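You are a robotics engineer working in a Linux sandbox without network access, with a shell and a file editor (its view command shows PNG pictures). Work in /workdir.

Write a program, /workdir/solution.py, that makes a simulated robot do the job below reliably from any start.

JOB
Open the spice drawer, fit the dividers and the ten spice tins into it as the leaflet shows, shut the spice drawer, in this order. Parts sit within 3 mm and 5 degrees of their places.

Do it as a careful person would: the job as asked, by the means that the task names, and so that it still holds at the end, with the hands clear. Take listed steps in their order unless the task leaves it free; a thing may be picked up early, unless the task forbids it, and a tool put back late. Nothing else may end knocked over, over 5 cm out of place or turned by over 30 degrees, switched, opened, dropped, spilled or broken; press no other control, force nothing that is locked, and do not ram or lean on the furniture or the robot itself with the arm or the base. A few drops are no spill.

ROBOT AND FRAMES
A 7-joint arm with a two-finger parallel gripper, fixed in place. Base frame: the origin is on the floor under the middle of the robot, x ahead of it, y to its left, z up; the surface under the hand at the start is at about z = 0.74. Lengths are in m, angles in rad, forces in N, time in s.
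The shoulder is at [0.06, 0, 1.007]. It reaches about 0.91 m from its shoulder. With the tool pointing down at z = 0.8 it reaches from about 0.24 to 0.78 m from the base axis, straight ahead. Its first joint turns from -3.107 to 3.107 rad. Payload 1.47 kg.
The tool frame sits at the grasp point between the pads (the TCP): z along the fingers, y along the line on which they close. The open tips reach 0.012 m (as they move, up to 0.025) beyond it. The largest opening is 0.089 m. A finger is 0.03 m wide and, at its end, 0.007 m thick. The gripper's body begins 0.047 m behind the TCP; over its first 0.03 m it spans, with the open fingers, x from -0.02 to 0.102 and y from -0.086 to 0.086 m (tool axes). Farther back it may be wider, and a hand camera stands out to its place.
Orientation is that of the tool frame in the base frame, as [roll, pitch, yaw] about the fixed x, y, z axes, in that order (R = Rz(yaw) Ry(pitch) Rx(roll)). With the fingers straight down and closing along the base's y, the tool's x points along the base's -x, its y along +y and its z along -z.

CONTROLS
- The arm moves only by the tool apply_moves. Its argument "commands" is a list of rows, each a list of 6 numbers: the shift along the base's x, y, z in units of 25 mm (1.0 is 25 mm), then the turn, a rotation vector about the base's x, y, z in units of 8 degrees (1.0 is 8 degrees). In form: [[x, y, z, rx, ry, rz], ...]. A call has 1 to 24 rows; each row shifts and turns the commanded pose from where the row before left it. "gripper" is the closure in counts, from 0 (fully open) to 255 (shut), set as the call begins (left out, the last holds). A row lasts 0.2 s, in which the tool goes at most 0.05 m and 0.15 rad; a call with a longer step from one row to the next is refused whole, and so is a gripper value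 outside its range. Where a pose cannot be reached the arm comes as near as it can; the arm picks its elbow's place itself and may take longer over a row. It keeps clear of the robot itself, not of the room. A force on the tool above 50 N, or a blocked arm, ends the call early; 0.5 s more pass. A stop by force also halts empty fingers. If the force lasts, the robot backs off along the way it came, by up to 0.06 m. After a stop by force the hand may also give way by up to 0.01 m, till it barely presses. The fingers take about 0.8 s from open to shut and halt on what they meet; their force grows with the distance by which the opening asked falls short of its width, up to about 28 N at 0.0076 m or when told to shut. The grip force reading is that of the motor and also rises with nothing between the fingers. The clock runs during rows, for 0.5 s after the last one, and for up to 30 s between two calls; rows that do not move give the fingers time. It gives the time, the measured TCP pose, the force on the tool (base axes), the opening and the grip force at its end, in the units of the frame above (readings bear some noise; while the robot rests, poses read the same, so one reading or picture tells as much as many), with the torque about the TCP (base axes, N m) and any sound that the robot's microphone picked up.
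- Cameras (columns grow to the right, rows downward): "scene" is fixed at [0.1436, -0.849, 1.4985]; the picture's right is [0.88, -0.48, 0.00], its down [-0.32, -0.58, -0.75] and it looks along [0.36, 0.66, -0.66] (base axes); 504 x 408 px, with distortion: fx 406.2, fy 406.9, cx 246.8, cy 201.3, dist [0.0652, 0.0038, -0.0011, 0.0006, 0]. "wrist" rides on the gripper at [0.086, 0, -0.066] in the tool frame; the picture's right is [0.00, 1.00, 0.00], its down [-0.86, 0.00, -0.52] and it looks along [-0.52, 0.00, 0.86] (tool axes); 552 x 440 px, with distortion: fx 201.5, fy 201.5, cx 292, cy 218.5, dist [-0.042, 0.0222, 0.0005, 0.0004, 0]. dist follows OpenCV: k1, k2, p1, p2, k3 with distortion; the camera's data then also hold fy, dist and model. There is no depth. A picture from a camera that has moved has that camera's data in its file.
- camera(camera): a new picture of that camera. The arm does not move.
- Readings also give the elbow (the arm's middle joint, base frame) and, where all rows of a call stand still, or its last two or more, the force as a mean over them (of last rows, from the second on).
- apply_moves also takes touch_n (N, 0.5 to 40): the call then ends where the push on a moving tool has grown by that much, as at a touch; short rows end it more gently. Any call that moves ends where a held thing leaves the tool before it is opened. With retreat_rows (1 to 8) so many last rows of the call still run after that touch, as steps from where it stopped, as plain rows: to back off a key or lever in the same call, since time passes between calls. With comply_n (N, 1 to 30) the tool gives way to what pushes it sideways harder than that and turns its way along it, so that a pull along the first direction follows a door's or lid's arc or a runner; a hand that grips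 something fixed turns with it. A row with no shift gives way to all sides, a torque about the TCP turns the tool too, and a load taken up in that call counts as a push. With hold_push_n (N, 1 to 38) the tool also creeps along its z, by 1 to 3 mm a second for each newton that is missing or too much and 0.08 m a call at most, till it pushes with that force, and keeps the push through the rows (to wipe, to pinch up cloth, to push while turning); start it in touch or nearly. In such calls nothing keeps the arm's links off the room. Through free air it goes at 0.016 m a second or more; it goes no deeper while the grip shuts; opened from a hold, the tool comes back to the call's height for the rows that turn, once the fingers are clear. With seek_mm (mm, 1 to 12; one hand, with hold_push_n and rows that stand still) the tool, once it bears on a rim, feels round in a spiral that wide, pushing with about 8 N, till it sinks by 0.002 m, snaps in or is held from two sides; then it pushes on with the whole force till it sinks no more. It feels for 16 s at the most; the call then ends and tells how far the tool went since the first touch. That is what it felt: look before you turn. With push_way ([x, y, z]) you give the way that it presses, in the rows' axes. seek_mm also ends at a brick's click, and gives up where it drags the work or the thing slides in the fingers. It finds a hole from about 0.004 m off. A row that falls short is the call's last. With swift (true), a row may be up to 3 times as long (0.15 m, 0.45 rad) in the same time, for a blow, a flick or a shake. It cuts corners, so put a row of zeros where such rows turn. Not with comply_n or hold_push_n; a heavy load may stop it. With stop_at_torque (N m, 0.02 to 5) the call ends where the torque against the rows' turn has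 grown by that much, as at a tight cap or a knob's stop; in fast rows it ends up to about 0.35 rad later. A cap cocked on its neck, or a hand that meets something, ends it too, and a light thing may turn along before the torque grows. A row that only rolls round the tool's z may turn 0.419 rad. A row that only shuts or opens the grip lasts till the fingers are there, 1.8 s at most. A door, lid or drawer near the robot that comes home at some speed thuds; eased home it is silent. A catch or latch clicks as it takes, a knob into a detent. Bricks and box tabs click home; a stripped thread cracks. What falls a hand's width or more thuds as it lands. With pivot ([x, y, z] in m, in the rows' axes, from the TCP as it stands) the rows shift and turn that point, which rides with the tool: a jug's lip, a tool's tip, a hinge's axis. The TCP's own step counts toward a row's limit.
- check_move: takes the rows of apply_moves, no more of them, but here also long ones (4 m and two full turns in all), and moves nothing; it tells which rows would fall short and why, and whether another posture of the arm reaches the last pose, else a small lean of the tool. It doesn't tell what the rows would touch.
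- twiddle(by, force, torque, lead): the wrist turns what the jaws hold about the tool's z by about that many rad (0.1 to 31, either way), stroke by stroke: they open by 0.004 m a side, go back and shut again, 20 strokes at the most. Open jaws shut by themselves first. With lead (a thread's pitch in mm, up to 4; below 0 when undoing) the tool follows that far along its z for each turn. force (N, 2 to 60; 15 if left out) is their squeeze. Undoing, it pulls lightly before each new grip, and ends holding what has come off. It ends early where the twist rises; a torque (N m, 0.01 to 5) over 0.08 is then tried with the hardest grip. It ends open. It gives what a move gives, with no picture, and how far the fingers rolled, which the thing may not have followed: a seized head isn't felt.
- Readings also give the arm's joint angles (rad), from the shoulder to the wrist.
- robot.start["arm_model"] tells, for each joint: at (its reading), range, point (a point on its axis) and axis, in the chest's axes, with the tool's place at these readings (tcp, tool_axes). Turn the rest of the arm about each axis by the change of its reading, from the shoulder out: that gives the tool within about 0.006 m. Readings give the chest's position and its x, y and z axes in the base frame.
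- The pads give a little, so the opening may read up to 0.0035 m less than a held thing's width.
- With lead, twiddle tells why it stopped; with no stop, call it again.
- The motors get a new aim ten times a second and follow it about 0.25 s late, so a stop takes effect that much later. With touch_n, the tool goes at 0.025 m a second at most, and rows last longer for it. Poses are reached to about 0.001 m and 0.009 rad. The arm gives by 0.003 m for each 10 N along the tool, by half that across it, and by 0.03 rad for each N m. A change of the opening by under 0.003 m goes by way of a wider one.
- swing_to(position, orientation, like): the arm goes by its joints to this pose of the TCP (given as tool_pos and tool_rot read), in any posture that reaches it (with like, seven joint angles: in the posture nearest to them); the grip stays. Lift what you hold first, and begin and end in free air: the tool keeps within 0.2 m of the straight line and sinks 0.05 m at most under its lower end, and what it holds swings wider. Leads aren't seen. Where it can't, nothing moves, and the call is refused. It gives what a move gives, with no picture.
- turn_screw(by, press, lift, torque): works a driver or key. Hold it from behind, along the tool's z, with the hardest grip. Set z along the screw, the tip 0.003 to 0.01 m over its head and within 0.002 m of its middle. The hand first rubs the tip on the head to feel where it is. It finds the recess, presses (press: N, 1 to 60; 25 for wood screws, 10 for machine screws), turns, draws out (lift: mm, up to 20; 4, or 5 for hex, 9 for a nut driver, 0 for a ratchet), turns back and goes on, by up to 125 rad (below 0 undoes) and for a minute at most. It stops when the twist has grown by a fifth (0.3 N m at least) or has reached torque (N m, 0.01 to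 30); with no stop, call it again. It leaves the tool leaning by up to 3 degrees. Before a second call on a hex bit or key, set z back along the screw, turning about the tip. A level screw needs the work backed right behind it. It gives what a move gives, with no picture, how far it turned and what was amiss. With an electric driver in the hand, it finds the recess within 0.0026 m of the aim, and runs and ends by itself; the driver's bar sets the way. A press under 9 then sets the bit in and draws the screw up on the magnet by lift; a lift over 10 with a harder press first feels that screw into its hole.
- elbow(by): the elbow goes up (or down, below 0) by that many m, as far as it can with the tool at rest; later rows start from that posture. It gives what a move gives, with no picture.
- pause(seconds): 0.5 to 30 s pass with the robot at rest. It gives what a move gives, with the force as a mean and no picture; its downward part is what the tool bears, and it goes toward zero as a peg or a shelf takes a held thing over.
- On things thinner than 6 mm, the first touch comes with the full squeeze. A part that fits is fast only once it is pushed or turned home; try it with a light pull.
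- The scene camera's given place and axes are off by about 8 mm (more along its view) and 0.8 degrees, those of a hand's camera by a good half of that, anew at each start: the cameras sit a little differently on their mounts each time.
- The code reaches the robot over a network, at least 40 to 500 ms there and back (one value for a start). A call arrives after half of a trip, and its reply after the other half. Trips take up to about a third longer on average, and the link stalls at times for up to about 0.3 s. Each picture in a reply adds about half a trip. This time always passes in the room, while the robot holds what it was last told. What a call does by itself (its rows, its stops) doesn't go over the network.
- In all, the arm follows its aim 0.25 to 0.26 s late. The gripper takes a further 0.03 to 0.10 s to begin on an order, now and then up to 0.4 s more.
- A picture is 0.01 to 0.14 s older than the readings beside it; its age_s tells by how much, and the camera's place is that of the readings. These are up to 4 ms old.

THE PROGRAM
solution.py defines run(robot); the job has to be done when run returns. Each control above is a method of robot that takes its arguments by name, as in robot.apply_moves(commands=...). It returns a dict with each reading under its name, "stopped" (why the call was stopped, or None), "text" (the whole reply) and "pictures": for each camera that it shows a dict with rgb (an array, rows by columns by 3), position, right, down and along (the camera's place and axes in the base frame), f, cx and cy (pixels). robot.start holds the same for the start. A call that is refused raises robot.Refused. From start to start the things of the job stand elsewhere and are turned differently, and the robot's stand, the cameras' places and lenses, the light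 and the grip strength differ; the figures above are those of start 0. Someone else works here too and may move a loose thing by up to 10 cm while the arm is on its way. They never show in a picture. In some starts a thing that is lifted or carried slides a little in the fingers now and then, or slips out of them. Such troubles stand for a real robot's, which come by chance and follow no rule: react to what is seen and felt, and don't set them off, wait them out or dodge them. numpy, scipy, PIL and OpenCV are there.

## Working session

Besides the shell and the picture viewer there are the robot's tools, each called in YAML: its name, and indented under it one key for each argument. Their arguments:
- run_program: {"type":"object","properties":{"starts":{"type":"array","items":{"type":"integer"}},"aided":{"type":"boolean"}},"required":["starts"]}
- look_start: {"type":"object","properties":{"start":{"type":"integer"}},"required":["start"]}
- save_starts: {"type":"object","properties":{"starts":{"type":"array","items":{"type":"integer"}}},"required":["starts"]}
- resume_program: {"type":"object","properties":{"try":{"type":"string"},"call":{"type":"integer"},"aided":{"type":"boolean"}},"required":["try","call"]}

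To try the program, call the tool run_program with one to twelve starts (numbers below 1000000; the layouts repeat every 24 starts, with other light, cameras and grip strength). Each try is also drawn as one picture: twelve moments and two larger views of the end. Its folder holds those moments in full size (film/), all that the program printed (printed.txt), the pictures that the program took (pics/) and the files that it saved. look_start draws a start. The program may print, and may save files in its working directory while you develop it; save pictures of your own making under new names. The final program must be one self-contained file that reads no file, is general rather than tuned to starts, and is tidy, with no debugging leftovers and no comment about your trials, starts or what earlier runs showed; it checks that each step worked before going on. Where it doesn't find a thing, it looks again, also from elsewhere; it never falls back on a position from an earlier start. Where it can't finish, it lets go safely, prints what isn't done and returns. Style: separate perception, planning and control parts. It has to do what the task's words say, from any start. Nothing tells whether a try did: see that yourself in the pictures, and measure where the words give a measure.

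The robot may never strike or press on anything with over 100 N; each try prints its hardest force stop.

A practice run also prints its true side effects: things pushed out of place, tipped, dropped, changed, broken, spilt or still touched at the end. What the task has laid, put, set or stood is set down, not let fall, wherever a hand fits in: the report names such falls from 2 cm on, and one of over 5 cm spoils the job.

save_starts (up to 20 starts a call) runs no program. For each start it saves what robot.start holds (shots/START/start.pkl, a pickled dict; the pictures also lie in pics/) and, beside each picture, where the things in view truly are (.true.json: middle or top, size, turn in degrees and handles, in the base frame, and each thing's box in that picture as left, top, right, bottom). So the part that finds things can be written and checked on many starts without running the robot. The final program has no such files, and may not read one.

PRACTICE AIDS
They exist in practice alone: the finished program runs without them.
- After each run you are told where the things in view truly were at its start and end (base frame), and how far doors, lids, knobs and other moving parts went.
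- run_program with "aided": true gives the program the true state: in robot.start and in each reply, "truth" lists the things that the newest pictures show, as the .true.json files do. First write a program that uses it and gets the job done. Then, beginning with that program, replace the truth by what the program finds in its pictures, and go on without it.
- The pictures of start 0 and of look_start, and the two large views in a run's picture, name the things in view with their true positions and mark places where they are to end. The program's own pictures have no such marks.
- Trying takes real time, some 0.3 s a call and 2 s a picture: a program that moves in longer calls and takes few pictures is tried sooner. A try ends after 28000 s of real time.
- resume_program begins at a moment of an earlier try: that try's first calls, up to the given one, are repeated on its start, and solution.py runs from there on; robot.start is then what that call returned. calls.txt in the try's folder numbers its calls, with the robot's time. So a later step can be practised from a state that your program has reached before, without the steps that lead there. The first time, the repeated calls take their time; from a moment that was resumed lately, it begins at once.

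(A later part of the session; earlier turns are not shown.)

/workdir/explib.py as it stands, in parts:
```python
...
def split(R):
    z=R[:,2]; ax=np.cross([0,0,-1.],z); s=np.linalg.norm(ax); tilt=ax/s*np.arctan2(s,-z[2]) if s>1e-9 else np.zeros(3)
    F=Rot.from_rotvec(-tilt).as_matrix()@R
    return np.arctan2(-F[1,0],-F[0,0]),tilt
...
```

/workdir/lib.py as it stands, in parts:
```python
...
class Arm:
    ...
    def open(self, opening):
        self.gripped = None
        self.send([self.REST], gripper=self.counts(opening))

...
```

```bash
cd /workdir && cat > dig.py <<'E'
import sys,re
keep=('DROP','locate_fallen','plan_grasp','plan_push','< grip_fallen','> turn_up','< turn_up','> stand_divider','< take_stray','< insert_divider','< press_home','FAILED','> fit_divider','plan_parking','< reach_in','> leave_slipped')
for run in sys.argv[1:]:
    L=[l.strip() for l in open(f'runs/{run}/dev.txt') if any(k in l for k in keep)]
    print('=====',run,len(L))
    last=None; out=[]
    for l in L:
        l=re.sub(r'\s+',' ',l).replace('locate_fallen_divider','LFD').replace('locate_fallen_tin','LFT').replace('[ ','[')
        if l.startswith('> fit_divider'): out.append(l)
        elif l.startswith(('< insert_divider True','< press_home True','< reach_in True','< turn_up','< grip_fallen','< take_stray','> leave_slipped')): out[-1]+=' |'+l.split()[1][:6]
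        else: out.append(l[:175])
    print('\n'.join(out[:int(__import__('os').environ.get('N',34))]))
E
python dig.py 014_start0 014_start4 014_start6 014_start8
```

```text
===== 014_start0 163
= plan_parking P[385.9 101.7 799.1]y17.1 lean [-0. -0.2 0. ] axis [-0. -0. 100.] (0.2s)
= plan_parking P[514.4 -308.9 799.2]y-34.2 lean [0.1 0. -0. ] axis [-0. -0. 100.] (0.1s)
= plan_parking P[414.7 -268.7 798.8]y-37.2 lean [-0.3 0.2 0. ] axis [-0. -0. 100.] (0.1s)
= plan_parking P[633.2 -350. 797.4]y13.7 lean [2.3 -9.7 0. ] axis [-0. -0. 100.] (0.2s)
= plan_parking P[501.3 -395.5 797.2]y-140.0 lean [-19.2 23.1 0. ] axis [0. -0. 100.] (0.2s)
= plan_parking P[417.6 -419.3 791.9]y-3.9 lean [-3.1 -43.6 0. ] axis [-0. -0. 100.] (0.1s)
> fit_dividers #105
> fit_divider 0 #105
DROP at [530.8 232.3 909.1] after 7 |leave_
= LFD True P[488.2 228.8 791.9]y-36.3 z-row [0. 100. -0.] err[-0.8 -0.2 0.9] true [(-37.0, 90, [0.788, 0.794])] (11.1s)
= plan_grasp w40 o56 P[488.2 228.8 816.8]y-36.3 in part [0. 24.9 -0. ] lean [0. -0. 0.] cost 0.30 (4.2s) |reach_ |grip_f
> turn_up P[-1.1 0. 20.6]y-0.0 0.3130 #128 |leave_
= LFD True P[459.2 -45.7 780.6]y91.3 z-row [31.6 67.8 66.4] err[1.2 -18.7 -19.4] true [(90.0, 40, [0.74, 0.86])] (10.2s)
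= LFD True P[457.7 -26.4 798. ]y-90.3 z-row [-28.1 -53.8 79.4] err[-0.3 0.6 -2. ] true [(90.0, 40, [0.74, 0.86])] (9.7s)
= plan_grasp w40 o56 P[442. 106.6 851.1]y-116.0 in part [-142.5 -21.3 2. ] lean [-23.7 -41. 0. ] cost 1.68 (5.5s) |reach_ |grip_f
> turn_up P[106.1 0. 86.1]y-0.0 0.3130 #166 |leave_
= LFD False P[455.6 5.7 828.7]y-92.0 z-row [-24.1 0. 97.1] err[-0.4 35.7 27.7] true [(89.0, 16, [0.74, 0.863])] (9.5s)
= LFD False P[455.3 7.1 820.2]y-90.9 z-row [-28.8 0. 95.8] err[-0.7 37.1 19.2] true [(89.0, 16, [0.74, 0.863])] (9.8s)
= LFD False P[455.5 -8.1 818.1]y-91.2 z-row [-30.3 0. 95.3] err[-0.5 21.9 17.1] true [(89.0, 16, [0.74, 0.863])] (7.9s)
= LFD True P[448.6 -64.1 775.6]y92.6 z-row [4.6 14.2 98.9] err[-7.4 -34.1 -25.4] true [(89.0, 16, [0.74, 0.863])] (8.8s)
= LFD False P[455.5 -38.3 804. ]y-90.6 z-row [-32.9 0. 94.4] err[-0.5 -8.3 3. ] true [(89.0, 16, [0.74, 0.863])] (8.5s)
= LFD False P[454.3 -22.1 815.6]y-91.0 z-row [-29.3 0. 95.6] err[-1.7 7.9 14.6] true [(89.0, 16, [0.74, 0.863])] (9.0s)
= LFD True P[465.9 148.4 882.9]y-91.5 z-row [-27.3 -43.7 85.7] err[18.9 -68.6 114.9] true [(-25.0, 0, [0.748, 0.788])] (10.9s)
= LFD False P[454.3 30.3 825.1]y-92.5 z-row [-30.4 0. 95.3] err[-1.7 60.3 24.1] true [(89.0, 16, [0.74, 0.863])] (9.8s)
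= LFD False P[456. -0.8 819.7]y-91.3 z-row [-29.6 0. 95.5] err[0. 29.2 18.7] true [(89.0, 16, [0.74, 0.863])] (8.2s)
= LFD None (4.7s)
= LFD False P[455.5 -35.8 803.5]y-90.9 z-row [-31.1 0. 95. ] err[-0.5 -5.8 2.5] true [(89.0, 16, [0.74, 0.863])] (8.7s)
= LFD False P[455.5 -27.2 808.2]y-90.7 z-row [-33.1 0. 94.4] err[-0.5 2.8 7.2] true [(89.0, 16, [0.74, 0.863])] (8.0s)
= LFD True P[470.5 -45.6 754.2]y88.3 z-row [21.9 -62.2 75.1] err[14.5 -15.6 -46.8] true [(89.0, 16, [0.74, 0.863])] (8.2s)
= plan_grasp None (5.7s)
= plan_push w0 o0 P[453.1 131.3 823.2]y-94.7 in part [187.2 -0.8 36.7] lean [-18.6 -17.5 0. ] cost 12.58 [-0.9 -30. 0. ] (43.6s) |reach_
= LFD False P[458.1 -70.5 801.9]y-92.8 z-row [-26.4 0. 96.5] err[0.1 -4.5 5.9] true [(87.0, 14, [0.74, 0.852])] (8.4s)
= LFD False P[458.2 -64.4 799.6]y-92.8 z-row [-31.7 0. 94.8] err[0.2 1.6 3.6] true [(87.0, 14, [0.74, 0.852])] (8.8s)
= LFD False P[459.6 -22.1 820.3]y86.7 z-row [24.9 0. 96.8] err[1.6 43.9 24.3] true [(87.0, 14, [0.74, 0.852])] (8.5s)
===== 014_start4 49
= plan_parking P[364.9 -129.8 797.9]y-23.0 lean [-0.1 0. 0. ] axis [0. 0. 100.] (0.2s)
= plan_parking P[346.2 260.5 800.5]y42.3 lean [0. -0.1 0. ] axis [0. 0. 100.] (0.2s)
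= plan_parking P[515.3 -191. 810.9]y-15.1 lean [0.1 -0. 0. ] axis [-0. 0. 100.] (0.2s)
> fit_dividers #79
> fit_divider 0 #79 |insert |press_
> fit_divider 1 #114
DROP at [448.9 442.9 817.8] after 2 |leave_
= LFD True P[481.3 454.7 763.6]y166.1 z-row [0. 100. 0.] err[-0.7 -0.3 0.6] true [(-14.0, 90, [0.76, 0.766])] (10.8s)
= plan_grasp w40 o56 P[481.3 454.7 788.5]y-13.9 in part [-0. 24.9 0. ] lean [0. 0. -0.] cost 0.30 (2.6s) |reach_ |grip_f
> turn_up P[-0.5 0. 20.5]y180.0 0.1210 #136 |leave_
= LFD True P[404.2 3.6 781.6]y75.5 z-row [-62.2 -55.5 55.3] err[-0.8 4.6 -9.4] true [(-96.0, 55, [0.739, 0.842])] (9.3s)
= LFD True P[404.4 -1.3 789.4]y83.5 z-row [-63.9 -46.6 61.2] err[-0.6 -0.3 -1.6] true [(-96.0, 55, [0.739, 0.842])] (8.1s)
= plan_grasp w6 o20 P[385.1 -33.2 844.1]y-96.5 in part [-61. -0. 25.7] lean [-37.9 -36. 0. ] cost 0.31 (3.9s) |reach_ |grip_f
> stand_divider P[-61.4 0. 26.1]y-180.0 0.1210 #169 |take_s |insert |press_
> fit_divider 2 #193
DROP at [459.1 240.8 893.7] after 8 |leave_
= LFD True P[467.5 271.2 763.1]y171.2 z-row [-6.8 -10.1 99.3] err[-0.5 -5.8 -0.9] true [(-8.0, 23, [0.74, 0.787])] (10.0s)
= plan_grasp w6 o20 P[402.9 277.1 784.2]y171.2 in part [63.2 1.5 25.7] lean [4.7 -4.7 0. ] cost 0.36 (8.2s) |reach_ |grip_f
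> stand_divider P[-63.3 0. 26.8]y0.0 0.1210 #215 |take_s |insert |press_
> fit_divider 3 #246
DROP at [428.8 360.1 841.6] after 0 |leave_
= LFD True P[460.8 370.6 764.1]y-13.5 z-row [0. -100. 0.] err[-0.2 -0.4 1.1] true [(-14.0, 90, [0.76, 0.766])] (8.2s)
= plan_grasp w40 o56 P[460.8 370.6 789. ]y-13.5 in part [0. -24.9 0. ] lean [0. -0. 0.] cost 0.30 (2.3s) |reach_ |grip_f
> turn_up P[-0.7 -0. 20. ]y-0.0 0.1210 #270 |leave_
= LFD False P[410.6 -29.5 817.7]y171.4 z-row [-89.4 0. 44.8] err[-2.4 -30.5 26.7] true [(-90.0, 48, [0.739, 0.844])] (8.5s)
= LFD True P[412.5 0.5 788.8]y-90.2 z-row [66.2 -34.6 66.5] err[-0.5 -0.5 -2.2] true [(-90.0, 48, [0.739, 0.844])] (8.5s)
= plan_grasp None (3.8s)
= plan_grasp None (3.6s)
===== 014_start6 93
= plan_parking P[61.5 414.9 799. ]y89.8 lean [-0. -0.2 0. ] axis [-0. -0. 100.] (0.2s)
= plan_parking P[492.9 266.2 811.4]y31.6 lean [0.1 0.2 -0. ] axis [-0. -0. 100.] (0.1s)
= plan_parking P[103.2 555.8 811.2]y85.5 lean [-0. -0.1 0. ] axis [0. -0. 100.] (0.2s)
> fit_dividers #70
> fit_divider 0 #70 |insert |press_
> fit_divider 1 #88
DROP at [213.6 461.4 842.1] after 0 |leave_
= LFD True P[240.6 489.4 786. ]y-134.9 z-row [3.6 6.6 99.7] err[5.6 5.4 2. ] true [(45.0, 2, [0.762, 0.807])] (9.5s) |press_
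> fit_divider 2 #113
DROP at [38.3 681.9 847.3] after 0 |leave_
= LFD True P[48. 711. 781.3]y60.1 z-row [0. 0. 100.] err[0. -0. 1.3] true [(60.0, 0, [0.76, 0.8])] (10.6s) |take_s |insert |press_
> fit_divider 3 #162
DROP at [73.3 659.9 908.2] after 2 |leave_
= LFD True P[104.2 678.4 762.6]y-120.2 z-row [-0. -100. -0.] err[0.2 1.4 -0.4] true [(59.0, 90, [0.76, 0.766])] (10.7s)
= plan_grasp w40 o56 P[105.4 674.5 787.5]y59.8 in part [2.8 -24.9 3. ] lean [0. 0. -0.] cost 0.37 (2.4s) |reach_
= LFD True P[105.1 677.8 761.6]y-119.8 z-row [-0. -100. -0.] err[1.1 0.8 -1.4] true [(60.0, 90, [0.76, 0.766])] (9.9s)
= plan_grasp w40 o56 P[107.4 675.9 786.5]y60.2 in part [0.5 -24.9 3. ] lean [1.2 -0.7 0. ] cost 0.38 (2.4s) |reach_
= LFD True P[104.8 678.2 762.3]y-119.3 z-row [-0. -100. -0.] err[0.8 0.2 -0.7] true [(60.0, 90, [0.76, 0.766])] (10.0s)
= plan_grasp w40 o56 P[88.4 642.9 787.2]y60.7 in part [38.8 -24.9 2.9] lean [0. 0. -0.] cost 0.55 (2.6s) |reach_
= LFD True P[104.7 679.1 761.8]y-119.1 z-row [-0. -100. 0.] err[0.7 0.1 -1.2] true [(60.0, 90, [0.76, 0.766])] (9.9s)
= plan_grasp w40 o56 P[107.3 677.7 786.7]y60.9 in part [0. -24.9 3. ] lean [-0. -0. 0.] cost 0.36 (2.5s) |reach_
= LFD True P[103.8 680.4 761.5]y-118.7 z-row [-0. -100. -0.] err[-0.2 1.4 -1.5] true [(61.0, 90, [0.76, 0.766])] (7.6s)
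= plan_grasp w40 o56 P[84.5 639.2 786.4]y61.3 in part [45.4 -24.9 2.9] lean [0. 0. -0.] cost 0.58 (2.5s) |reach_
= LFD True P[104.3 680.7 761.9]y-118.2 z-row [-0. -100. -0.] err[0.3 0.7 -1.1] true [(61.0, 90, [0.76, 0.766])] (8.2s)
= plan_grasp w40 o56 P[81.9 634.4 786.8]y61.8 in part [51.4 -24.9 2.1] lean [0. 0. -0.] cost 0.60 (2.3s) |reach_
= LFD True P[104.1 680.7 762. ]y-118.6 z-row [-0. -100. 0.] err[0.1 0.7 -1. ] true [(61.0, 90, [0.76, 0.766])] (8.5s)
= plan_grasp w40 o56 P[96.3 661. 786.9]y61.4 in part [21. -24.9 2.6] lean [0. -0. 0.] cost 0.46 (2.4s) |reach_
= LFD True P[104. 681.2 762. ]y-118.3 z-row [-0. -100. -0.] err[-0. 0.2 -1. ] true [(61.0, 90, [0.76, 0.766])] (9.7s)
= plan_grasp w40 o56 P[82.3 635.2 786.9]y61.7 in part [50.8 -24.9 2.8] lean [0. 0. -0.] cost 0.61 (2.5s) |reach_
= LFD True P[104.2 681.8 762.1]y-118.9 z-row [-0. -100. 0.] err[1.2 0.8 -0.9] true [(61.0, 90, [0.76, 0.766])] (8.4s)
= plan_grasp w40 o56 P[86.4 644.1 787. ]y61.1 in part [41.6 -24.9 2.6] lean [0. -0. 0.] cost 0.56 (2.2s) |reach_
= LFD True P[103.8 681.5 761.8]y-118.4 z-row [-0. -100. 0.] err[0.8 0.5 -1.2] true [(61.0, 90, [0.76, 0.766])] (7.8s)
= plan_grasp w40 o56 P[89.5 650.1 786.7]y61.6 in part [34.5 -24.9 2.4] lean [0. -0. 0.] cost 0.52 (2.3s) |reach_
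= LFD True P[103.8 681.3 762.7]y-117.7 z-row [-0. -100. -0.] err[0.8 0.3 -0.3] true [(61.0, 90, [0.76, 0.766])] (7.7s)
===== 014_start8 91
= plan_parking P[386. -190.1 799.2]y-30.2 lean [0. -0.1 0. ] axis [0. 0. 100.] (0.2s)
= plan_parking P[416.2 169.9 811.1]y25.5 lean [0.2 0.1 -0. ] axis [0. 0. 100.] (0.2s)
= plan_parking P[466.8 -320.5 799.3]y-38.2 lean [-0. -0.1 0. ] axis [-0. -0. 100.] (0.1s)
= plan_parking P[524.8 -478.1 796.7]y-45.8 lean [-7.1 -7.1 0. ] axis [0. -0. 100.] (0.1s)
= plan_parking P[525.2 -366.6 797.3]y-68.3 lean [-18.6 -7. 0. ] axis [-0. 0. 100.] (0.1s)
> fit_dividers #102
> fit_divider 0 #102
DROP at [545.9 341.5 910.3] after 4 |leave_
= LFD True P[541.7 355.8 768.7]y-4.1 z-row [-0. -0. 100.] err[-0.3 0.8 0.7] true [(-4.0, 0, [0.748, 0.788])] (9.4s)
= plan_grasp w6 o20 P[463.8 361.4 794.4]y-4.1 in part [-78.1 -0. 25.8] lean [-0. 0. 0.] cost 0.40 (4.2s) |reach_ |grip_f
> stand_divider P[78. -0. 24.8]y-0.0 0.3130 #124 |take_s |insert |press_
> fit_divider 1 #155
DROP at [516. 333.8 892.9] after 2 |leave_
= LFD True P[547.3 314.4 760.3]y-179.9 z-row [-0. -100. 0.] err[0.3 0.4 -2.7] true [(0.0, 90, [0.76, 0.766])] (9.5s)
= plan_grasp w40 o56 P[547.3 311.7 785.2]y0.1 in part [0. -24.9 2.6] lean [-0. -0. 0.] cost 0.35 (2.7s) |reach_
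= LFD True P[547.1 314.2 760.4]y179.8 z-row [-0. -100. 0.] err[0.1 0.2 -2.6] true [(0.0, 90, [0.76, 0.766])] (9.7s)
= plan_grasp w40 o56 P[547.1 311.5 785.3]y-0.2 in part [0. -24.9 2.7] lean [-0. -0. 0.] cost 0.35 (2.6s) |reach_
= LFD True P[547.3 314.7 760.8]y180.0 z-row [-0. -100. 0.] err[0.3 -0.3 -2.2] true [(0.0, 90, [0.76, 0.766])] (9.4s)
= plan_grasp w40 o56 P[547.3 311.7 785.7]y-0.0 in part [0. -24.9 3. ] lean [-0. -0. 0.] cost 0.36 (2.3s) |reach_
= LFD True P[547.5 313.7 760.7]y-179.6 z-row [-0. -100. -0.] err[0.5 -0.3 -2.3] true [(0.0, 90, [0.76, 0.766])] (9.6s)
= plan_grasp w40 o56 P[547.5 311.1 785.5]y0.4 in part [0. -24.9 2.6] lean [0. -0. 0.] cost 0.35 (2.8s) |reach_
= LFD True P[547.8 313.5 760.4]y-178.8 z-row [-0. -100. -0.] err[0.8 -0.5 -2.6] true [(0.0, 90, [0.76, 0.766])] (9.1s)
= plan_grasp w40 o56 P[547.9 311.3 785.3]y1.2 in part [0. -24.9 2.2] lean [0. -0. 0.] cost 0.34 (2.6s) |reach_
= LFD True P[547.7 314.1 759.9]y-179.6 z-row [-0. -100. 0.] err[0.7 0.1 -3.1] true [(0.0, 90, [0.76, 0.766])] (9.1s)
= plan_grasp w40 o56 P[547.7 312.3 784.8]y0.4 in part [0. -24.9 1.8] lean [-0. -0. 0.] cost 0.34 (2.7s) |reach_
= LFD True P[547.7 314.4 760.3]y179.9 z-row [-0. -100. 0.] err[-0.3 -0.6 -2.7] true [(0.0, 90, [0.76, 0.766])] (9.6s)
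= plan_grasp w40 o56 P[547.7 311.7 785.1]y-0.1 in part [0. -24.9 2.7] lean [-0. -0. 0.] cost 0.35 (2.5s) |reach_
= LFD True P[548. 314.5 760. ]y-179.8 z-row [-0. -100. 0.] err[-0. -0.5 -3. ] true [(0.0, 90, [0.76, 0.766])] (8.9s)
= plan_grasp w40 o56 P[548. 312.2 784.9]y0.2 in part [0. -24.9 2.4] lean [-0. -0. 0.] cost 0.35 (2.5s) |reach_
= LFD True P[548.4 314.1 760.9]y-179.3 z-row [-0. -100. -0.] err[0.4 0.1 -2.1] true [(0.0, 90, [0.76, 0.766])] (8.9s)
= plan_grasp w40 o56 P[548.4 311.4 785.8]y0.7 in part [0. -24.9 2.7] lean [0. -0. 0.] cost 0.35 (2.5s) |reach_
= LFD True P[548.9 314.4 760. ]y-179.6 z-row [0. -100. 0.] err[-0.1 0.4 -3. ] true [(0.0, 90, [0.76, 0.766])] (7.8s)
= plan_grasp w40 o56 P[548.9 312.3 784.9]y0.4 in part [0. -24.9 2. ] lean [-0. -0. 0.] cost 0.34 (2.4s) |reach_
= LFD True P[549. 315.4 760.3]y-179.7 z-row [-0. -100. 0.] err[-0. 0.4 -2.7] true [(0.0, 90, [0.76, 0.766])] (7.9s)
```

```bash
cd /workdir && grep -n -m2 -A7 "> reach_in" <(sed -n '/fit_divider 1/,$p' runs/014_start8/dev.txt) | cut -c1-200; grep -n -m2 -A7 "> reach_in" <(sed -n '/fit_divider 3/,$p' runs/014_start6/dev.txt) | cut -c1-200; for s in 4 0; do grep -m1 -A22 "> turn_up" runs/014_start$s/dev.txt | cut -c1-230; done; for s in 0 4 6 8 9 11 13 15 18 20 22 23; do echo $s $(grep -c "> turn_up" runs/014_start$s/dev.txt) $(grep -c "< turn_up" runs/014_start$s/dev.txt); done; for s in runs/013*; do echo $s $(grep -c "> turn_up" $s/dev.txt) $(grep -c "< turn_up" $s/dev.txt); done
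```

```text
34:          > reach_in . #172
35-            #173 t402 to [547.3 311.7 845.2] err [ 0.7  0.8 -0.6] [ 0.2  0.  -0.1] F[0.8, 0.0, -1.0] T[0.02, 0.01, 0.02] w55.5 q3 -0.03 q7 0.55 
36-            #174 t404 to [547.3 311.7 810.2] err [0.7 0.8 0.5] [ 0.2 -0.1  0. ] F[-1.1, 0.3, -0.3] T[0.03, -0.03, -0.01] w55.5 q3 -0.03 q7 0.55 
37-            #175 t405 to [547.3 311.7 810.2] err [0.8 0.9 0.7] [ 0.2 -0.1  0. ] F[0.1, -0.3, -0.5] T[0.03, -0.01, 0.01] w55.5 q3 -0.03 q7 0.55 
38-            #176 t406 to [547.3 311.7 810.2] err [-0.1  0.2 -0.4] [ 0.2 -0.1  0. ] F[0.3, -0.1, -0.5] T[0.02, 0.02, 0.02] w55.5 q3 -0.03 q7 0.55 
39-            #177 t409 to [547.3 311.7 777.2] err [ 0.5 -0.3  4.7] [ 0.2 -0.1 -0.1] F[-1.3, 1.3, 1.2] T[-0.04, 0.0, 0.04] w56.1 q3 -0.06 q7 0.53 STOP row 11: the force on the tool changed b
40-          < reach_in True
41-          #180 t415 to [547.3 311.7 841.9] err [ 0.5 -0.2  0.2] [-0.  -0.2 -0.1] F[0.3, 0.8, 0.8] T[-0.01, 0.0, -0.04] w55.1 q3 -0.07 q7 0.55 
--
52:          > reach_in . #186
53-            #187 t444 to [547.1 311.5 845.3] err [-1.5  1.1 -0.6] [ 0.2  0.1 -0. ] F[-0.8, 0.0, 1.0] T[0.0, 0.0, -0.01] w55.9 q3 -0.02 q7 0.56 
54-            #188 t446 to [547.1 311.5 810.3] err [-0.3  0.8 -0.3] [0.2 0.1 0.1] F[-0.2, -0.5, 0.6] T[0.01, 0.03, -0.03] w55.9 q3 -0.01 q7 0.56 
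55-            #189 t450 to [547.1 311.5 777.3] err [-0.3  0.8  4.7] [ 0.2  0.1 -0. ] F[0.0, -0.3, 0.7] T[-0.04, -0.02, -0.01] w55.9 q3 -0.01 q7 0.56 STOP row 11: the force on the tool changed b
56-          < reach_in True
57-          #192 t459 to [547.1 311.6 842. ] err [-0.9  0.6 -0.2] [ 0.  -0.1 -0. ] F[-0.3, 0.4, 0.5] T[-0.01, 0.01, 0.04] w55.2 q3 -0.02 q7 0.57 
58-        > find_stray SP[547.1 314.2 760.4]y179.8 #192
59-          #193 t462 to [577.8 274.7 930.4] err [-0.5  0.4 -0.4] [-0.  -0.1  0.2] F[0.06, -0.42, 0.15] T[0.01, -0.02, -0.02] w88.8 q3 -0.16 q7 1.35 
34:          > reach_in . #179
35-            #180 t367 to [105.4 674.5 847.5] err [ 1.2 -0.2  0.5] [ 0.1  0.  -0.3] F[-0.1, 0.5, -0.3] T[0.02, -0.02, 0.0] w56.0 q3 0.29 q7 0.58 
36-            #181 t369 to [105.4 674.5 812.5] err [-0.2 -0.1 -0.9] [ 0.1  0.  -0.2] F[0.9, 0.3, 0.1] T[0.0, 0.02, -0.02] w56.0 q3 0.29 q7 0.58 
37-            #182 t372 to [105.4 674.5 779.5] err [ 0.1 -0.5  2.1] [ 0.1  0.  -0.3] F[-0.2, -0.2, 1.1] T[-0.01, 0.04, 0.04] w56.0 q3 0.28 q7 0.59 STOP row 11: the force on the tool changed b
38-          < reach_in True
39-          #185 t376 to [105.4 674.4 841.6] err [-0.4 -0.6  1.3] [ 0.2 -0.1 -0.2] F[0.5, 0.4, 0.7] T[-0.02, 0.0, 0.01] w55.3 q3 0.29 q7 0.58 
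40-        > find_stray SP[104.2 678.4 762.6]y-120.2 #185
41-          #186 t380 to [154.2 679.5 932.6] err [-0.1  0.7  0.6] [-0.1 -0.1 -0.1] F[-0.01, 0.01, -0.08] T[0.04, -0.01, -0.01] w88.9 q3 0.12 q7 1.45 
--
50:          > reach_in . #191
51-            #192 t404 to [106.7 674.6 846.4] err [ 1.1  1.2 -0.5] [-0.  -0.1 -0.1] F[1.3, 0.7, -0.5] T[-0.02, -0.03, -0.01] w56.1 q3 0.24 q7 0.56 
52-            #193 t406 to [107.1 675.3 811.5] err [0.7 0.3 0.8] [-0.  -0.1 -0.1] F[-0.5, -0.9, -0.4] T[-0.05, -0.01, 0.0] w56.1 q3 0.23 q7 0.56 
53-            #194 t409 to [107.5 676.  778.5] err [-0.3  0.7  3.7] [-0.  -0.1 -0.1] F[0.3, -0.2, 0.5] T[-0.04, 0.0, 0.02] w56.1 q3 0.23 q7 0.57 STOP row 12: the force on the tool changed b
54-          < reach_in True
55-          #197 t414 to [106.7 674.8 842.2] err [-0.9  1.   0.1] [ 0.  -0.1  0.1] F[-0.1, -0.5, -0.1] T[-0.01, 0.02, 0.01] w55.2 q3 0.24 q7 0.56 
56-        > find_stray SP[105.1 677.8 761.6]y-119.8 #197
57-          #198 t417 to [155.1 678.8 931.6] err [ 0.6  1.1 -0.4] [ 0.  -0.2  0.1] F[0.1, -0.17, 0.38] T[0.04, 0.02, -0.05] w88.6 q3 0.08 q7 1.43 
        > turn_up P[-0.5  0.  20.5]y180.0 0.1210 #136
          #137 t298 to [433.9  -0.1 886.5] err [ 0.7  0.8 -0.5] [-0.   0.1  0. ] F[-0.16, -0.41, -0.04] T[-0.01, 0.02, 0.01] w40.2 q3 -0.27 q7 1.63 short divider in tool [-0.3 -0.5 21. ] tilt 90 
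          = locate_drawer 175.18 from 175.87 true [0.1743] (0.2s)
          #139 t300 to [434.6  -0.1 869.5] err [-0.1 -0.1  0.4] [-0.   0.1  0. ] F[-0.1, -0.1, -0.3] T[0.03, 0.0, -0.01] w40.2 q3 -0.27 q7 1.62 short divider in tool [-0.2 -0.6 21.9] tilt 90 
          #140 t302 to [434.6  -0.1 853.5] err [ 0.3 -0.2  8.7] [-0.   0.1  0. ] F[-0.6, -0.4, 1.2] T[-0.02, 0.06, -0.02] w40.2 q3 -0.27 q7 1.62 short divider in tool [-0.3 -0.2 21.2] tilt 90 STOP row 6: the force on the tool chan
          #142 t305 to [434.6  -0.1 892.2] err [-0.1  0.8 -0.5] [-0.   0.1  0. ] F[0.4, -1.0, 0.4] T[0.01, -0.03, -0.01] w51.7 q3 -0.26 q7 1.63 
          #143 t307 to [485.6   0.5 874.6] err [0.7 0.9 0.2] [ 0.  -0.2  0. ] F[0.2, 0.2, -1.0] T[0.01, -0.01, 0.02] w32.0 q3 -0.24 q7 1.47 
          #144 t310 to [452.9   0.4 851.7] err [ 0.4 -0.5  0.1] [ 0.  -0.2  0.2] F[1.0, 0.0, 0.2] T[0.02, -0.03, 0.02] w32.0 q3 -0.25 q7 1.47 
          #145 t312 to [454.9   0.4 858.7] err [0.5 0.3 0.2] [ 0.  -0.3  0.2] F[0.2, 0.0, -0.1] T[0.01, 0.02, -0.01] w26.0 q3 -0.25 q7 1.47 
          #146 t313 to [455.7   0.4 861.9] err [-0.1  1.1 -0.5] [ 0.  -0.2  0.2] F[-0.2, 0.1, 0.4] T[-0.01, 0.02, -0.02] w17.9 q3 -0.25 q7 1.47 
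          #147 t314 to [455.3   0.4 863.9] err [-0.1  0.3 -0.3] [0.4 0.1 0.1] F[0.1, -0.4, 0.3] T[0.05, 0.01, 0.03] w11.2 q3 -0.25 q7 1.46 
          #150 t318 to [488.1   0.5 886.8] err [-0.9 -0.1 -0.2] [0.3 0.1 0. ] F[-0.8, 1.0, 0.0] T[0.03, -0.01, -0.02] w28.2 q3 -0.24 q7 1.46 
    > leave_slipped  #150
      #151 t321 to [487.9   0.5 946.8] err [ 0.2 -0.4 -0.1] [0.2 0.1 0. ] F[0.1, 0.6, 0.3] T[-0.03, -0.03, -0.02] w28.2 q3 -0.25 q7 1.46 
    < leave_slipped .
    > find_stray SP[487.2   0.4 762. ]y0.0 #151
      #152 t324 to [491.6 -49.4 932. ] err [ 0.5 -0.8 -0.1] [ 0.2  0.5 -0.1] F[1.0, 0.0, 0.5] T[0.01, 0.03, -0.01] w88.9 q3 -0.31 q7 1.39 
      #154 t327 to [537.2   0.4 932. ] err [0.3 0.1 0.1] [-0.1  0.1 -0.1] F[-0.07, 0.23, -0.19] T[0.01, 0.01, 0.01] w88.9 q3 -0.24 q7 -0.01 
      #156 t331 to [491.5  50.2 932. ] err [-0.1 -0.3 -0.4] [-0.1  0.  -0.1] F[-0.12, 0.05, 0.13] T[0.0, -0.02, 0.05] w88.9 q3 -0.17 q7 -1.35 
      = locate_drawer 174.98 from 175.18 true [0.1742] (1.7s)
      = locate_fallen_divider True P[404.2   3.6 781.6]y75.5 z-row [-62.2 -55.5  55.3] err[-0.8  4.6 -9.4] true [(-96.0, 55, [0.739, 0.842])] (9.3s)
      #158 t348 to [428.1 -40.3 951.6] err [-0.1 -0.3 -0.9] [ 0. -0. -0.] F[-0.42, 0.07, 0.32] T[-0.03, -0.01, -0.02] w88.9 q3 -0.09 q7 0.99 
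      #160 t352 to [450.1  23.6 951.6] err [-0.3 -1.3 -0.6] [ 0.1  0.3 -0.2] F[-0.18, 0.08, 0.19] T[0.0, 0.03, 0.02] w88.9 q3 -0.16 q7 -0.31 
        > turn_up P[-1.1  0.  20.6]y-0.0 0.3130 #128
          #129 t299 to [484.1 -35.6 886.6] err [ 0.4 -1.4  0.6] [-0.1 -0.2 -0.3] F[-0.1, 0.3, -0.2] T[0.01, 0.01, 0.01] w40.1 q3 -0.01 q7 -1.66 long divider in tool [-0.   0.4 21.2] tilt 90 
          = locate_drawer 175.64 from 175.55 true [0.175] (0.2s)
          #131 t301 to [484.  -35.6 869.6] err [0.6 0.8 0.3] [-0.1 -0.2 -0.3] F[-0.4, 0.5, 0.1] T[0.0, 0.0, 0.01] w40.1 q3 -0.01 q7 -1.65 long divider in tool [-0.2  0.3 21.9] tilt 90 
          #132 t304 to [484.  -35.6 853.6] err [0.3 0.8 8.9] [-0.  -0.2 -0.3] F[-0.1, 0.3, 0.3] T[0.03, -0.01, 0.04] w40.1 q3 -0.01 q7 -1.66 long divider in tool [-0.3 -0.4 21.5] tilt 90 STOP row 7: the force on the tool changed b
          #134 t306 to [484.1 -35.4 892.5] err [ 1.   0.  -0.3] [ 0.  -0.3  0.3] F[-0.2, -0.5, 0.0] T[0.0, -0.04, -0.01] w51.8 q3 -0.01 q7 -1.66 
          #136 t314 to [532.1 -36.4 874.6] err [0.1 1.2 0.6] [ 0.  -0.2  0.2] F[-0.3, -0.4, 0.2] T[-0.01, -0.04, -0.01] w31.7 q3 -0.36 q7 1.37 
          #137 t317 to [502.3 -36.7 851.7] err [-0.8  1.1 -0.9] [ 0.  -0.2  0.2] F[-1.0, 0.4, 0.5] T[0.04, -0.01, -0.03] w31.7 q3 -0.38 q7 1.35 
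          #138 t318 to [502.3 -36.7 851.7] err [-0.8  1.2 -0.9] [ 0.  -0.2  0.2] F[0.4, 0.2, -0.3] T[0.0, 0.02, 0.0] w31.7 q3 -0.38 q7 1.35 
          #139 t319 to [502.3 -36.7 851.7] err [-0.   0.6 -1.2] [ 0.  -0.2  0.2] F[0.2, 0.3, 0.2] T[0.0, -0.01, 0.01] w31.7 q3 -0.38 q7 1.35 
          #140 t321 to [504.4 -36.7 858.7] err [ 0.3  0.9 -0.5] [ 0.  -0.3  0.2] F[0.2, 0.3, -0.9] T[-0.02, -0.01, -0.01] w26.1 q3 -0.38 q7 1.35 
          #141 t322 to [505.2 -36.7 861.9] err [-0.6  0.4 -0.2] [ 0.  -0.3  0.2] F[-0.5, 0.1, 0.5] T[0.0, 0.03, 0.02] w17.7 q3 -0.38 q7 1.35 
          #142 t323 to [504.8 -36.7 863.9] err [-0.6 -0.9 -1.5] [-0.  -0.2 -0.3] F[0.7, 0.4, 0.9] T[0.01, -0.01, -0.01] w11.4 q3 -0.38 q7 1.36 
          #145 t328 to [537.3 -37.  886.3] err [0.9 0.4 1.2] [-0.2  0.1 -0.2] F[-0.4, -0.1, 0.2] T[-0.02, -0.01, -0.05] w27.9 q3 -0.35 q7 1.38 
    > leave_slipped  #145
      #146 t330 to [519.6 -35.5 946.7] err [ 0.9 -0.7  0.3] [-0.2  0.2 -0.2] F[-0.2, 0.6, 0.4] T[0.0, -0.04, -0.05] w27.9 q3 -0.37 q7 1.36 
    < leave_slipped .
    > find_stray SP[538.2 -36.6 762. ]y0.0 #146
      #147 t333 to [538.7 -86.6 932. ] err [-1.2  0.6  0.9] [-0.   0.2  0.3] F[-0.4, 0.3, -1.0] T[0.03, 0.02, 0.0] w88.8 q3 -0.47 q7 1.34 
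      #149 t337 to [588.1 -40.4 932. ] err [ 0.4 -0.4 -0.5] [-0.1  0.1 -0.1] F[0.1, 0.2, -0.4] T[-0.04, 0.01, -0.02] w88.8 q3 -0.29 q7 -0.05 
      #151 t341 to [546.3  12.7 932. ] err [-0.2 -0.2  0.5] [-0.1 -0.1 -0.2] F[0.29, 0.03, 0.26] T[0.0, 0.0, 0.02] w88.8 q3 -0.13 q7 -1.38 
      = locate_drawer 175.84 from 175.64 true [0.175] (2.0s)
      = locate_fallen_divider True P[459.2 -45.7 780.6]y91.3 z-row [31.6 67.8 66.4] err[  1.2 -18.7 -19.4] true [(90.0, 40, [0.74, 0.86])] (10.2s)
0 2 0
4 2 0
6 0 0
8 0 0
9 2 0
11 1 1
13 1 0
15 1 0
18 2 0
20 1 1
22 2 2
23 2 0
runs/013_start1 1 1
runs/013_start10 0 0
runs/013_start12 1 0
runs/013_start14 2 2
runs/013_start16 2 2
runs/013_start17 1 1
runs/013_start19 1 0
runs/013_start2 3 2
runs/013_start21 1 1
runs/013_start3 0 0
runs/013_start5 0 0
runs/013_start7 2 2
```

```bash
cd /workdir && grep -n "def ledge_place" -A22 src_013/c_plan.py; grep -n "JUT" src_013/*.py | head -4; for s in 12 19 2 14 16 7 1 17 21; do echo "== $s"; awk '/> turn_up/{c=0;on=1} on{c++; if(c==1||(c>4&&c<=11&&$0~/#/))print; if(c>=11||$0~/< turn_up/||$0~/find_stray/)on=0}' runs/013_start$s/dev.txt | sed 's/  */ /g; s/F\[.*T\[[^]]*\]//' | cut -c1-170; done
```

```text
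362:def ledge_place(world, length, held):
363-    """A divider that is held flat, laid along the top of the drawer's front with its upper edge jutting over the tray."""
364-    normal = -np.sign(held.R[2, 1]) * Z
365-    middle = (PANEL_X[1] + 0.016 - HIGH / 2, abreast(world.cabinet, PANEL_HALF - length / 2), PANEL_Z[1] + THICK / 2)
366-    return world.drawer @ Pose(np.array(middle), np.column_stack([np.cross(normal, X), normal, X]))
367-
368-
369-def ledge_grasp(world, place):
370-    """The tool that reaches back over the tray for that jutting edge; as it shuts, it tips the divider up."""
371-    corner = world.drawer.world((PANEL_X[0], world.drawer.local(place.p)[1], PANEL_Z[1]))
372-    tools = [hand_pose(corner, world.cabinet.yaw + side * np.pi / 2, np.radians(55), world.cabinet.yaw + np.pi) for side in (1, -1)]
373-    tool = min(tools, key=lambda tool: abs(twist(tool)))
374-    return tool.nudged((0, np.sign(tool.R[2, 1]) * THICK / 2, -tip_reach(THICK) - 0.015, 0, 0, 0))
375-
376-
377-def standing_place(world, length, held):
378-    """A free place on the cabinet's top at which to stand a held divider, so that it can be gripped afresh."""
379-    for x in (0.065, 0.1):
380-        places = [world.cabinet @ Pose.upright(x, abreast(world.cabinet, CABINET_HALF - length / 2), CABINET_TOP + HIGH / 2, side * np.pi / 2)
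381-                  for side in (1, -1)]
382-        if all(solid.distance(places[0].p) > 0.03 for solid in world.stray_solids()):
383-            break
384-    return min(places, key=lambda place: abs(twist(place @ held.inverse())))
== 12
 > turn_up P[89.7 -0. 19.3]y-0.0 0.3130 #119
 #123 t251 to [434.1 -43.2 852.2] err [-0.2 0.6 7.3] [ 0.2 -0.2 -0. ]  w39.4 q3 -0.46 q7 -1.61 long divider in tool [90.5 0.1 19. ] tilt 90 STOP row 7: the force on the t
 #125 t254 to [434.1 -43.1 889.5] err [-0.2 1.3 1.5] [ 0.2 -0.2 -0. ]  w51.7 q3 -0.44 q7 -1.59 
 #126 t256 to [486.1 46.5 886.2] err [-0.9 0.6 1.1] [-0. 0.2 -0. ]  w51.7 q3 -0.30 q7 -1.62 
 #127 t259 to [453.3 46.5 863.2] err [-0.7 -0.5 -0.2] [-0. 0.2 -0. ]  w51.7 q3 -0.33 q7 -1.64 
 #130 t263 to [486.1 46.5 886.2] err [-0.5 0.3 -1.5] [-0. 0.1 -0. ]  w52.2 q3 -0.32 q7 -1.63 
 > find_stray SP[485.6 46.8 760. ]y0.0 #130
== 19
 > turn_up P[-2.2 -0. 21.2]y-0.0 0.1210 #187
== 2
 > turn_up P[ 0.2 -0. 18.7]y180.0 0.1210 #250
 #255 t508 to [484.8 0.1 890.5] err [0.4 0.1 0.9] [ 0.1 -0.2 -0.2]  w52.1 q3 0.17 q7 -1.58 
 #257 t516 to [531.3 0.5 886.2] err [-1.6 0.3 1. ] [-0.1 -0.2 0.1]  w52.1 q3 -0.22 q7 1.48 
 #258 t518 to [504.6 0.4 863.2] err [-1.1 0.1 0.5] [ 0. -0.3 0.1]  w52.1 q3 -0.23 q7 1.47 
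 #259 t519 to [504.6 0.4 863.2] err [-1.1 0.1 0.5] [ 0. -0.3 0.2]  w52.1 q3 -0.23 q7 1.47 
 #260 t520 to [504.6 0.4 863.2] err [-1.1 0.1 0.4] [ 0. -0.3 0.2]  w52.1 q3 -0.23 q7 1.47 
 #261 t521 to [504.6 0.4 863.2] err [-1.1 0.1 0.5] [ 0. -0.3 0.2]  w52.1 q3 -0.23 q7 1.47 
 #262 t521 to [504.6 0.4 863.2] err [0.4 0.4 0.3] [-0. 0.1 -0.1]  w52.1 q3 -0.23 q7 1.48 
 > turn_up P[15.2 0. 20.7]y0.0 0.1210 #338
 > turn_up P[ 0.1 0. 20.8]y0.0 0.1210 #360
 #365 t742 to [488.7 0.8 894.4] err [-0.1 -0.8 0.5] [ 0.1 -0.2 -0.1]  w52.0 q3 0.36 q7 -1.59 
 #367 t750 to [531.4 0.5 886.2] err [-0.3 0.4 -1. ] [ 0.1 -0.1 0.2]  w52.0 q3 -0.10 q7 1.53 
 #368 t752 to [507.6 0.4 863.2] err [-0.3 1. -0.1] [ 0.1 -0.1 0.2]  w52.0 q3 -0.10 q7 1.53 
 #369 t753 to [507.6 0.4 863.2] err [-0.2 0.9 -0.2] [ 0.1 -0.1 0.2]  w52.0 q3 -0.10 q7 1.53 
 #371 t756 to [507.6 0.6 893.2] err [-0.1 0.4 -0.2] [ 0.1 -0.1 0.1]  w6.0 q3 -0.10 q7 1.52 short divider in tool [ 0.9 0.3 33.4] tilt 56 
== 14
 > turn_up P[91.3 0. 16.6]y-0.0 0.3130 #129
 #133 t254 to [401.9 213.3 865.1] err [-0. -1.7 0.3] [-0.1 -0. 0.1]  w40.0 q3 -0.30 q7 -1.78 long divider in tool [91.4 -0.2 15.4] tilt 87 
 #134 t255 to [401.9 213.3 865.1] err [-0.3 -0.7 -1. ] [-0.1 -0. 0.1]  w40.0 q3 -0.30 q7 -1.78 long divider in tool [91.2 0. 15.1] tilt 87 
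 #135 t257 to [401.8 213.1 849.5] err [0.5 1.1 6.8] [0.1 0.2 0.1]  w40.0 q3 -0.30 q7 -1.79 long divider in tool [91.9 -0.2 14.8] tilt 87 STOP row 7: the force on the tool
 #137 t259 to [401.9 213.4 886.3] err [-0.6 0.2 0.1] [0.2 0.1 0. ]  w51.7 q3 -0.29 q7 -1.77 
 #139 t267 to [374.1 314.6 886.2] err [-0.2 0.7 0.5] [ 0.1 0.1 -0. ]  w51.7 q3 -0.46 q7 1.38 
 #140 t270 to [350.9 291.4 863.2] err [ 0.1 0.1 -1. ] [ 0.2 0.2 -0. ]  w51.7 q3 -0.50 q7 1.35 
 #142 t273 to [350.9 291.4 893. ] err [ 1.1 -1.3 0.8] [ 0.1 0. -0. ]  w5.9 q3 -0.51 q7 1.35 long divider in tool [-0.6 1.3 39.8] tilt 59 
 > turn_up P[ 0.6 -0. 20.2]y-0.0 0.1210 #252
 #256 t473 to [339.6 280.9 868.7] err [ 0.5 -1.2 0.1] [-0.2 -0.1 0. ]  w40.1 q3 -0.02 q7 1.57 short divider in tool [-0.3 -0.2 24.8] tilt 90 
 #257 t474 to [339.6 280.9 868.7] err [-0.6 -0.1 -0.1] [-0.2 -0.1 0. ]  w40.1 q3 -0.02 q7 1.58 short divider in tool [-0.2 -0.2 24.6] tilt 90 
 #258 t475 to [339.5 280.9 853.2] err [-0.5 -0.6 13. ] [-0.2 -0.1 0. ]  w40.1 q3 -0.02 q7 1.57 short divider in tool [-0.5 -0.5 25.2] tilt 90 STOP row 3: the force on the
 #260 t477 to [339.4 280.8 896.2] err [ 0.1 1.3 -0.2] [ 0.4 -0.2 0. ]  w51.4 q3 -0.01 q7 1.57 
 #261 t480 to [376.8 317.3 886.2] err [0.4 0.9 0.5] [-0.1 0.1 -0. ]  w51.4 q3 -0.01 q7 1.57 
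 #262 t482 to [353.6 294.1 863.2] err [-0.2 -0.1 0.6] [ 0. -0. -0.]  w51.4 q3 -0.01 q7 1.57 
 #264 t485 to [353.6 294.1 893.3] err [-0.7 -1.3 1.5] [ 0. -0. -0.]  w6.1 q3 -0.01 q7 1.57 short divider in tool [-1.5 -0.1 36.1] tilt 56 
== 16
 > turn_up P[-0.8 0. 20.2]y-0.0 0.1210 #165
 #169 t378 to [484. -0.3 867.9] err [-1.2 -0.2 -0.9] [-0.1 -0.1 0.1]  w39.8 q3 0.20 q7 1.56 short divider in tool [-1.5 -0.2 21. ] tilt 90 
 #170 t379 to [484. -0.3 867.9] err [0.5 0.4 0.1] [-0.1 -0.1 0.1]  w39.8 q3 0.20 q7 1.57 short divider in tool [-1.9 0.5 21. ] tilt 90 
 #171 t381 to [484.1 -0.2 853.2] err [-0.4 0.6 10.5] [-0.1 -0.1 0.2]  w39.8 q3 0.20 q7 1.57 short divider in tool [-1.6 -0.3 21.7] tilt 90 STOP row 4: the force on the to
 #173 t384 to [484. -0.1 893.7] err [-0.1 2.1 1. ] [0.1 0.3 0.1]  w52.1 q3 0.19 q7 1.56 
 #174 t386 to [533.1 0.6 886.2] err [0.4 0. 1.6] [-0.2 0.1 -0.1]  w52.1 q3 0.14 q7 1.63 
 #175 t389 to [503.3 0.5 863.2] err [-0.5 -0.1 0.3] [-0.2 0.1 -0.1]  w52.1 q3 0.14 q7 1.64 
 #177 t392 to [503.3 0.5 893.2] err [-1.1 -0.4 -0.8] [-0.2 0.1 -0.1]  w6.0 q3 0.14 q7 1.63 short divider in tool [-2. -0. 35.6] tilt 55 
 > turn_up P[-1.2 -0. 20.4]y0.0 0.1210 #239
 #243 t540 to [485.2 -0.8 853.4] err [1.1 0. 9.4] [-0. 0. 0.1]  w40.0 q3 0.09 q7 1.56 short divider in tool [-1.8 0.3 21.8] tilt 90 STOP row 6: the force on the tool chan
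 #245 t543 to [485.5 -0.8 892.8] err [-0.2 0.9 1.3] [-0. -0.1 0.1]  w51.9 q3 0.08 q7 1.56 
 #246 t546 to [531.3 0.6 886.2] err [-0.5 1.3 0.2] [ 0.2 -0. -0.2]  w51.9 q3 0.06 q7 1.60 
 #247 t549 to [504.5 0.5 863.2] err [-0.3 0.7 0.8] [ 0.2 -0.1 -0.1]  w51.9 q3 0.06 q7 1.60 
 #249 t552 to [504.4 0.7 893.4] err [-0.4 -0.7 0. ] [-0.3 0.2 -0.2]  w5.9 q3 0.05 q7 1.60 short divider in tool [-0. -0.2 35.5] tilt 54 
== 7
 > turn_up P[-1. -0. 17.8]y0.0 0.3130 #125
 #131 t295 to [335.9 278.2 888.6] err [-0.3 0.5 0. ] [ 0. 0.1 -0.1]  w51.5 q3 0.13 q7 -1.58 
 #133 t303 to [373.4 314.3 886.2] err [ 1.8 0.5 -1. ] [0.2 0.1 0.2]  w51.5 q3 -0.15 q7 1.50 
 #134 t306 to [350.3 291.1 863.2] err [-0.1 0. 0.8] [0.2 0.1 0.2]  w51.5 q3 -0.16 q7 1.50 
 #136 t309 to [350.2 291.1 893.3] err [0.7 0.2 0.5] [0.3 0. 0.2]  w6.1 q3 -0.16 q7 1.50 long divider in tool [-0.5 -0.2 37.5] tilt 53 
 > turn_up P[ 0.5 0. 22.8]y0.0 0.1210 #292
 #297 t610 to [341.1 281.2 896.3] err [0.2 0.1 0.5] [ 0.2 -0.1 -0.1]  w52.0 q3 0.57 q7 -1.67 
 #299 t618 to [377.5 318.4 886.2] err [-1.4 -0.7 -0.1] [ 0.3 -0. 0.2]  w52.0 q3 0.15 q7 1.63 
 #300 t621 to [354.4 295.2 863.2] err [ 0.5 -0.7 0.1] [0.3 0.1 0.2]  w52.0 q3 0.15 q7 1.63 
 #302 t624 to [354.5 295.1 893.2] err [ 0.3 -0.6 -0.1] [0.3 0.1 0.2]  w6.3 q3 0.15 q7 1.63 short divider in tool [-1. -0. 34.9] tilt 55 
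== 1
 > turn_up P[-1.3 -0. 17.2]y-180.0 0.3130 #122
 #127 t279 to [434.4 48.7 888.6] err [-0.4 -0.2 0.2] [ 0. -0.2 0.1]  w52.1 q3 0.02 q7 -1.45 
 #128 t281 to [486.3 47.2 886.2] err [-0.1 0.1 0.3] [-0.1 -0.1 0.2]  w52.1 q3 0.01 q7 -1.50 
 #129 t284 to [453.6 47.2 863.2] err [ 0.4 0.8 -0.5] [-0.1 -0.2 0.2]  w52.1 q3 0.02 q7 -1.50 
 #131 t287 to [453.6 47.3 893.1] err [ 0.1 0.1 -0.3] [0.2 0.1 0.2]  w5.9 q3 0.02 q7 -1.50 long divider in tool [-0.3 -0.8 39.3] tilt 56 
== 17
 > turn_up P[-0.5 0. 20.1]y0.0 0.1210 #177
 #182 t363 to [484.7 0.1 895.1] err [0.4 0.1 0.3] [-0. -0.2 0. ]  w52.1 q3 -0.20 q7 1.59 
 #183 t365 to [533.4 0.6 886.2] err [-0.7 0.7 -0.8] [-0. -0.1 -0.3]  w52.1 q3 -0.16 q7 1.51 
 #184 t368 to [503.6 0.5 863.2] err [ 0.5 -0.1 0.6] [-0. -0.1 -0.3]  w52.1 q3 -0.17 q7 1.50 
 #186 t370 to [503.7 0.5 893.3] err [-0.3 0.8 0.1] [-0.1 -0.1 -0.2]  w5.9 q3 -0.18 q7 1.50 short divider in tool [-0.6 0.4 34.4] tilt 54 
== 21
 > turn_up P[ 0.5 -0. 17.4]y180.0 0.1210 #256
 #261 t554 to [439.8 -0. 890.8] err [-0.4 -0.6 -0.5] [ 0. 0.1 -0.1]  w51.9 q3 0.06 q7 -1.59 
 #263 t563 to [491.9 0.6 886.2] err [-1.1 -1. 0.1] [ 0. -0.2 0.3]  w51.9 q3 -0.20 q7 1.48 
 #264 t565 to [459.1 0.6 863.2] err [-0.4 -1.1 -0.1] [-0. -0.1 -0.2]  w51.9 q3 -0.21 q7 1.49 
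 #265 t566 to [459.1 0.6 863.2] err [-0.6 -1.2 -0.2] [-0. -0.1 -0.2]  w51.9 q3 -0.21 q7 1.49 
 #266 t567 to [459.1 0.6 863.2] err [ 0.5 -0.5 -0.1] [-0. -0.1 -0.2]  w51.9 q3 -0.21 q7 1.49 
 #268 t570 to [459.2 0.5 893.2] err [-0.8 -0.9 -0.8] [-0. -0.1 -0.2]  w5.9 q3 -0.21 q7 1.49 short divider in tool [ 0.7 -0.3 35. ] tilt 54 
```

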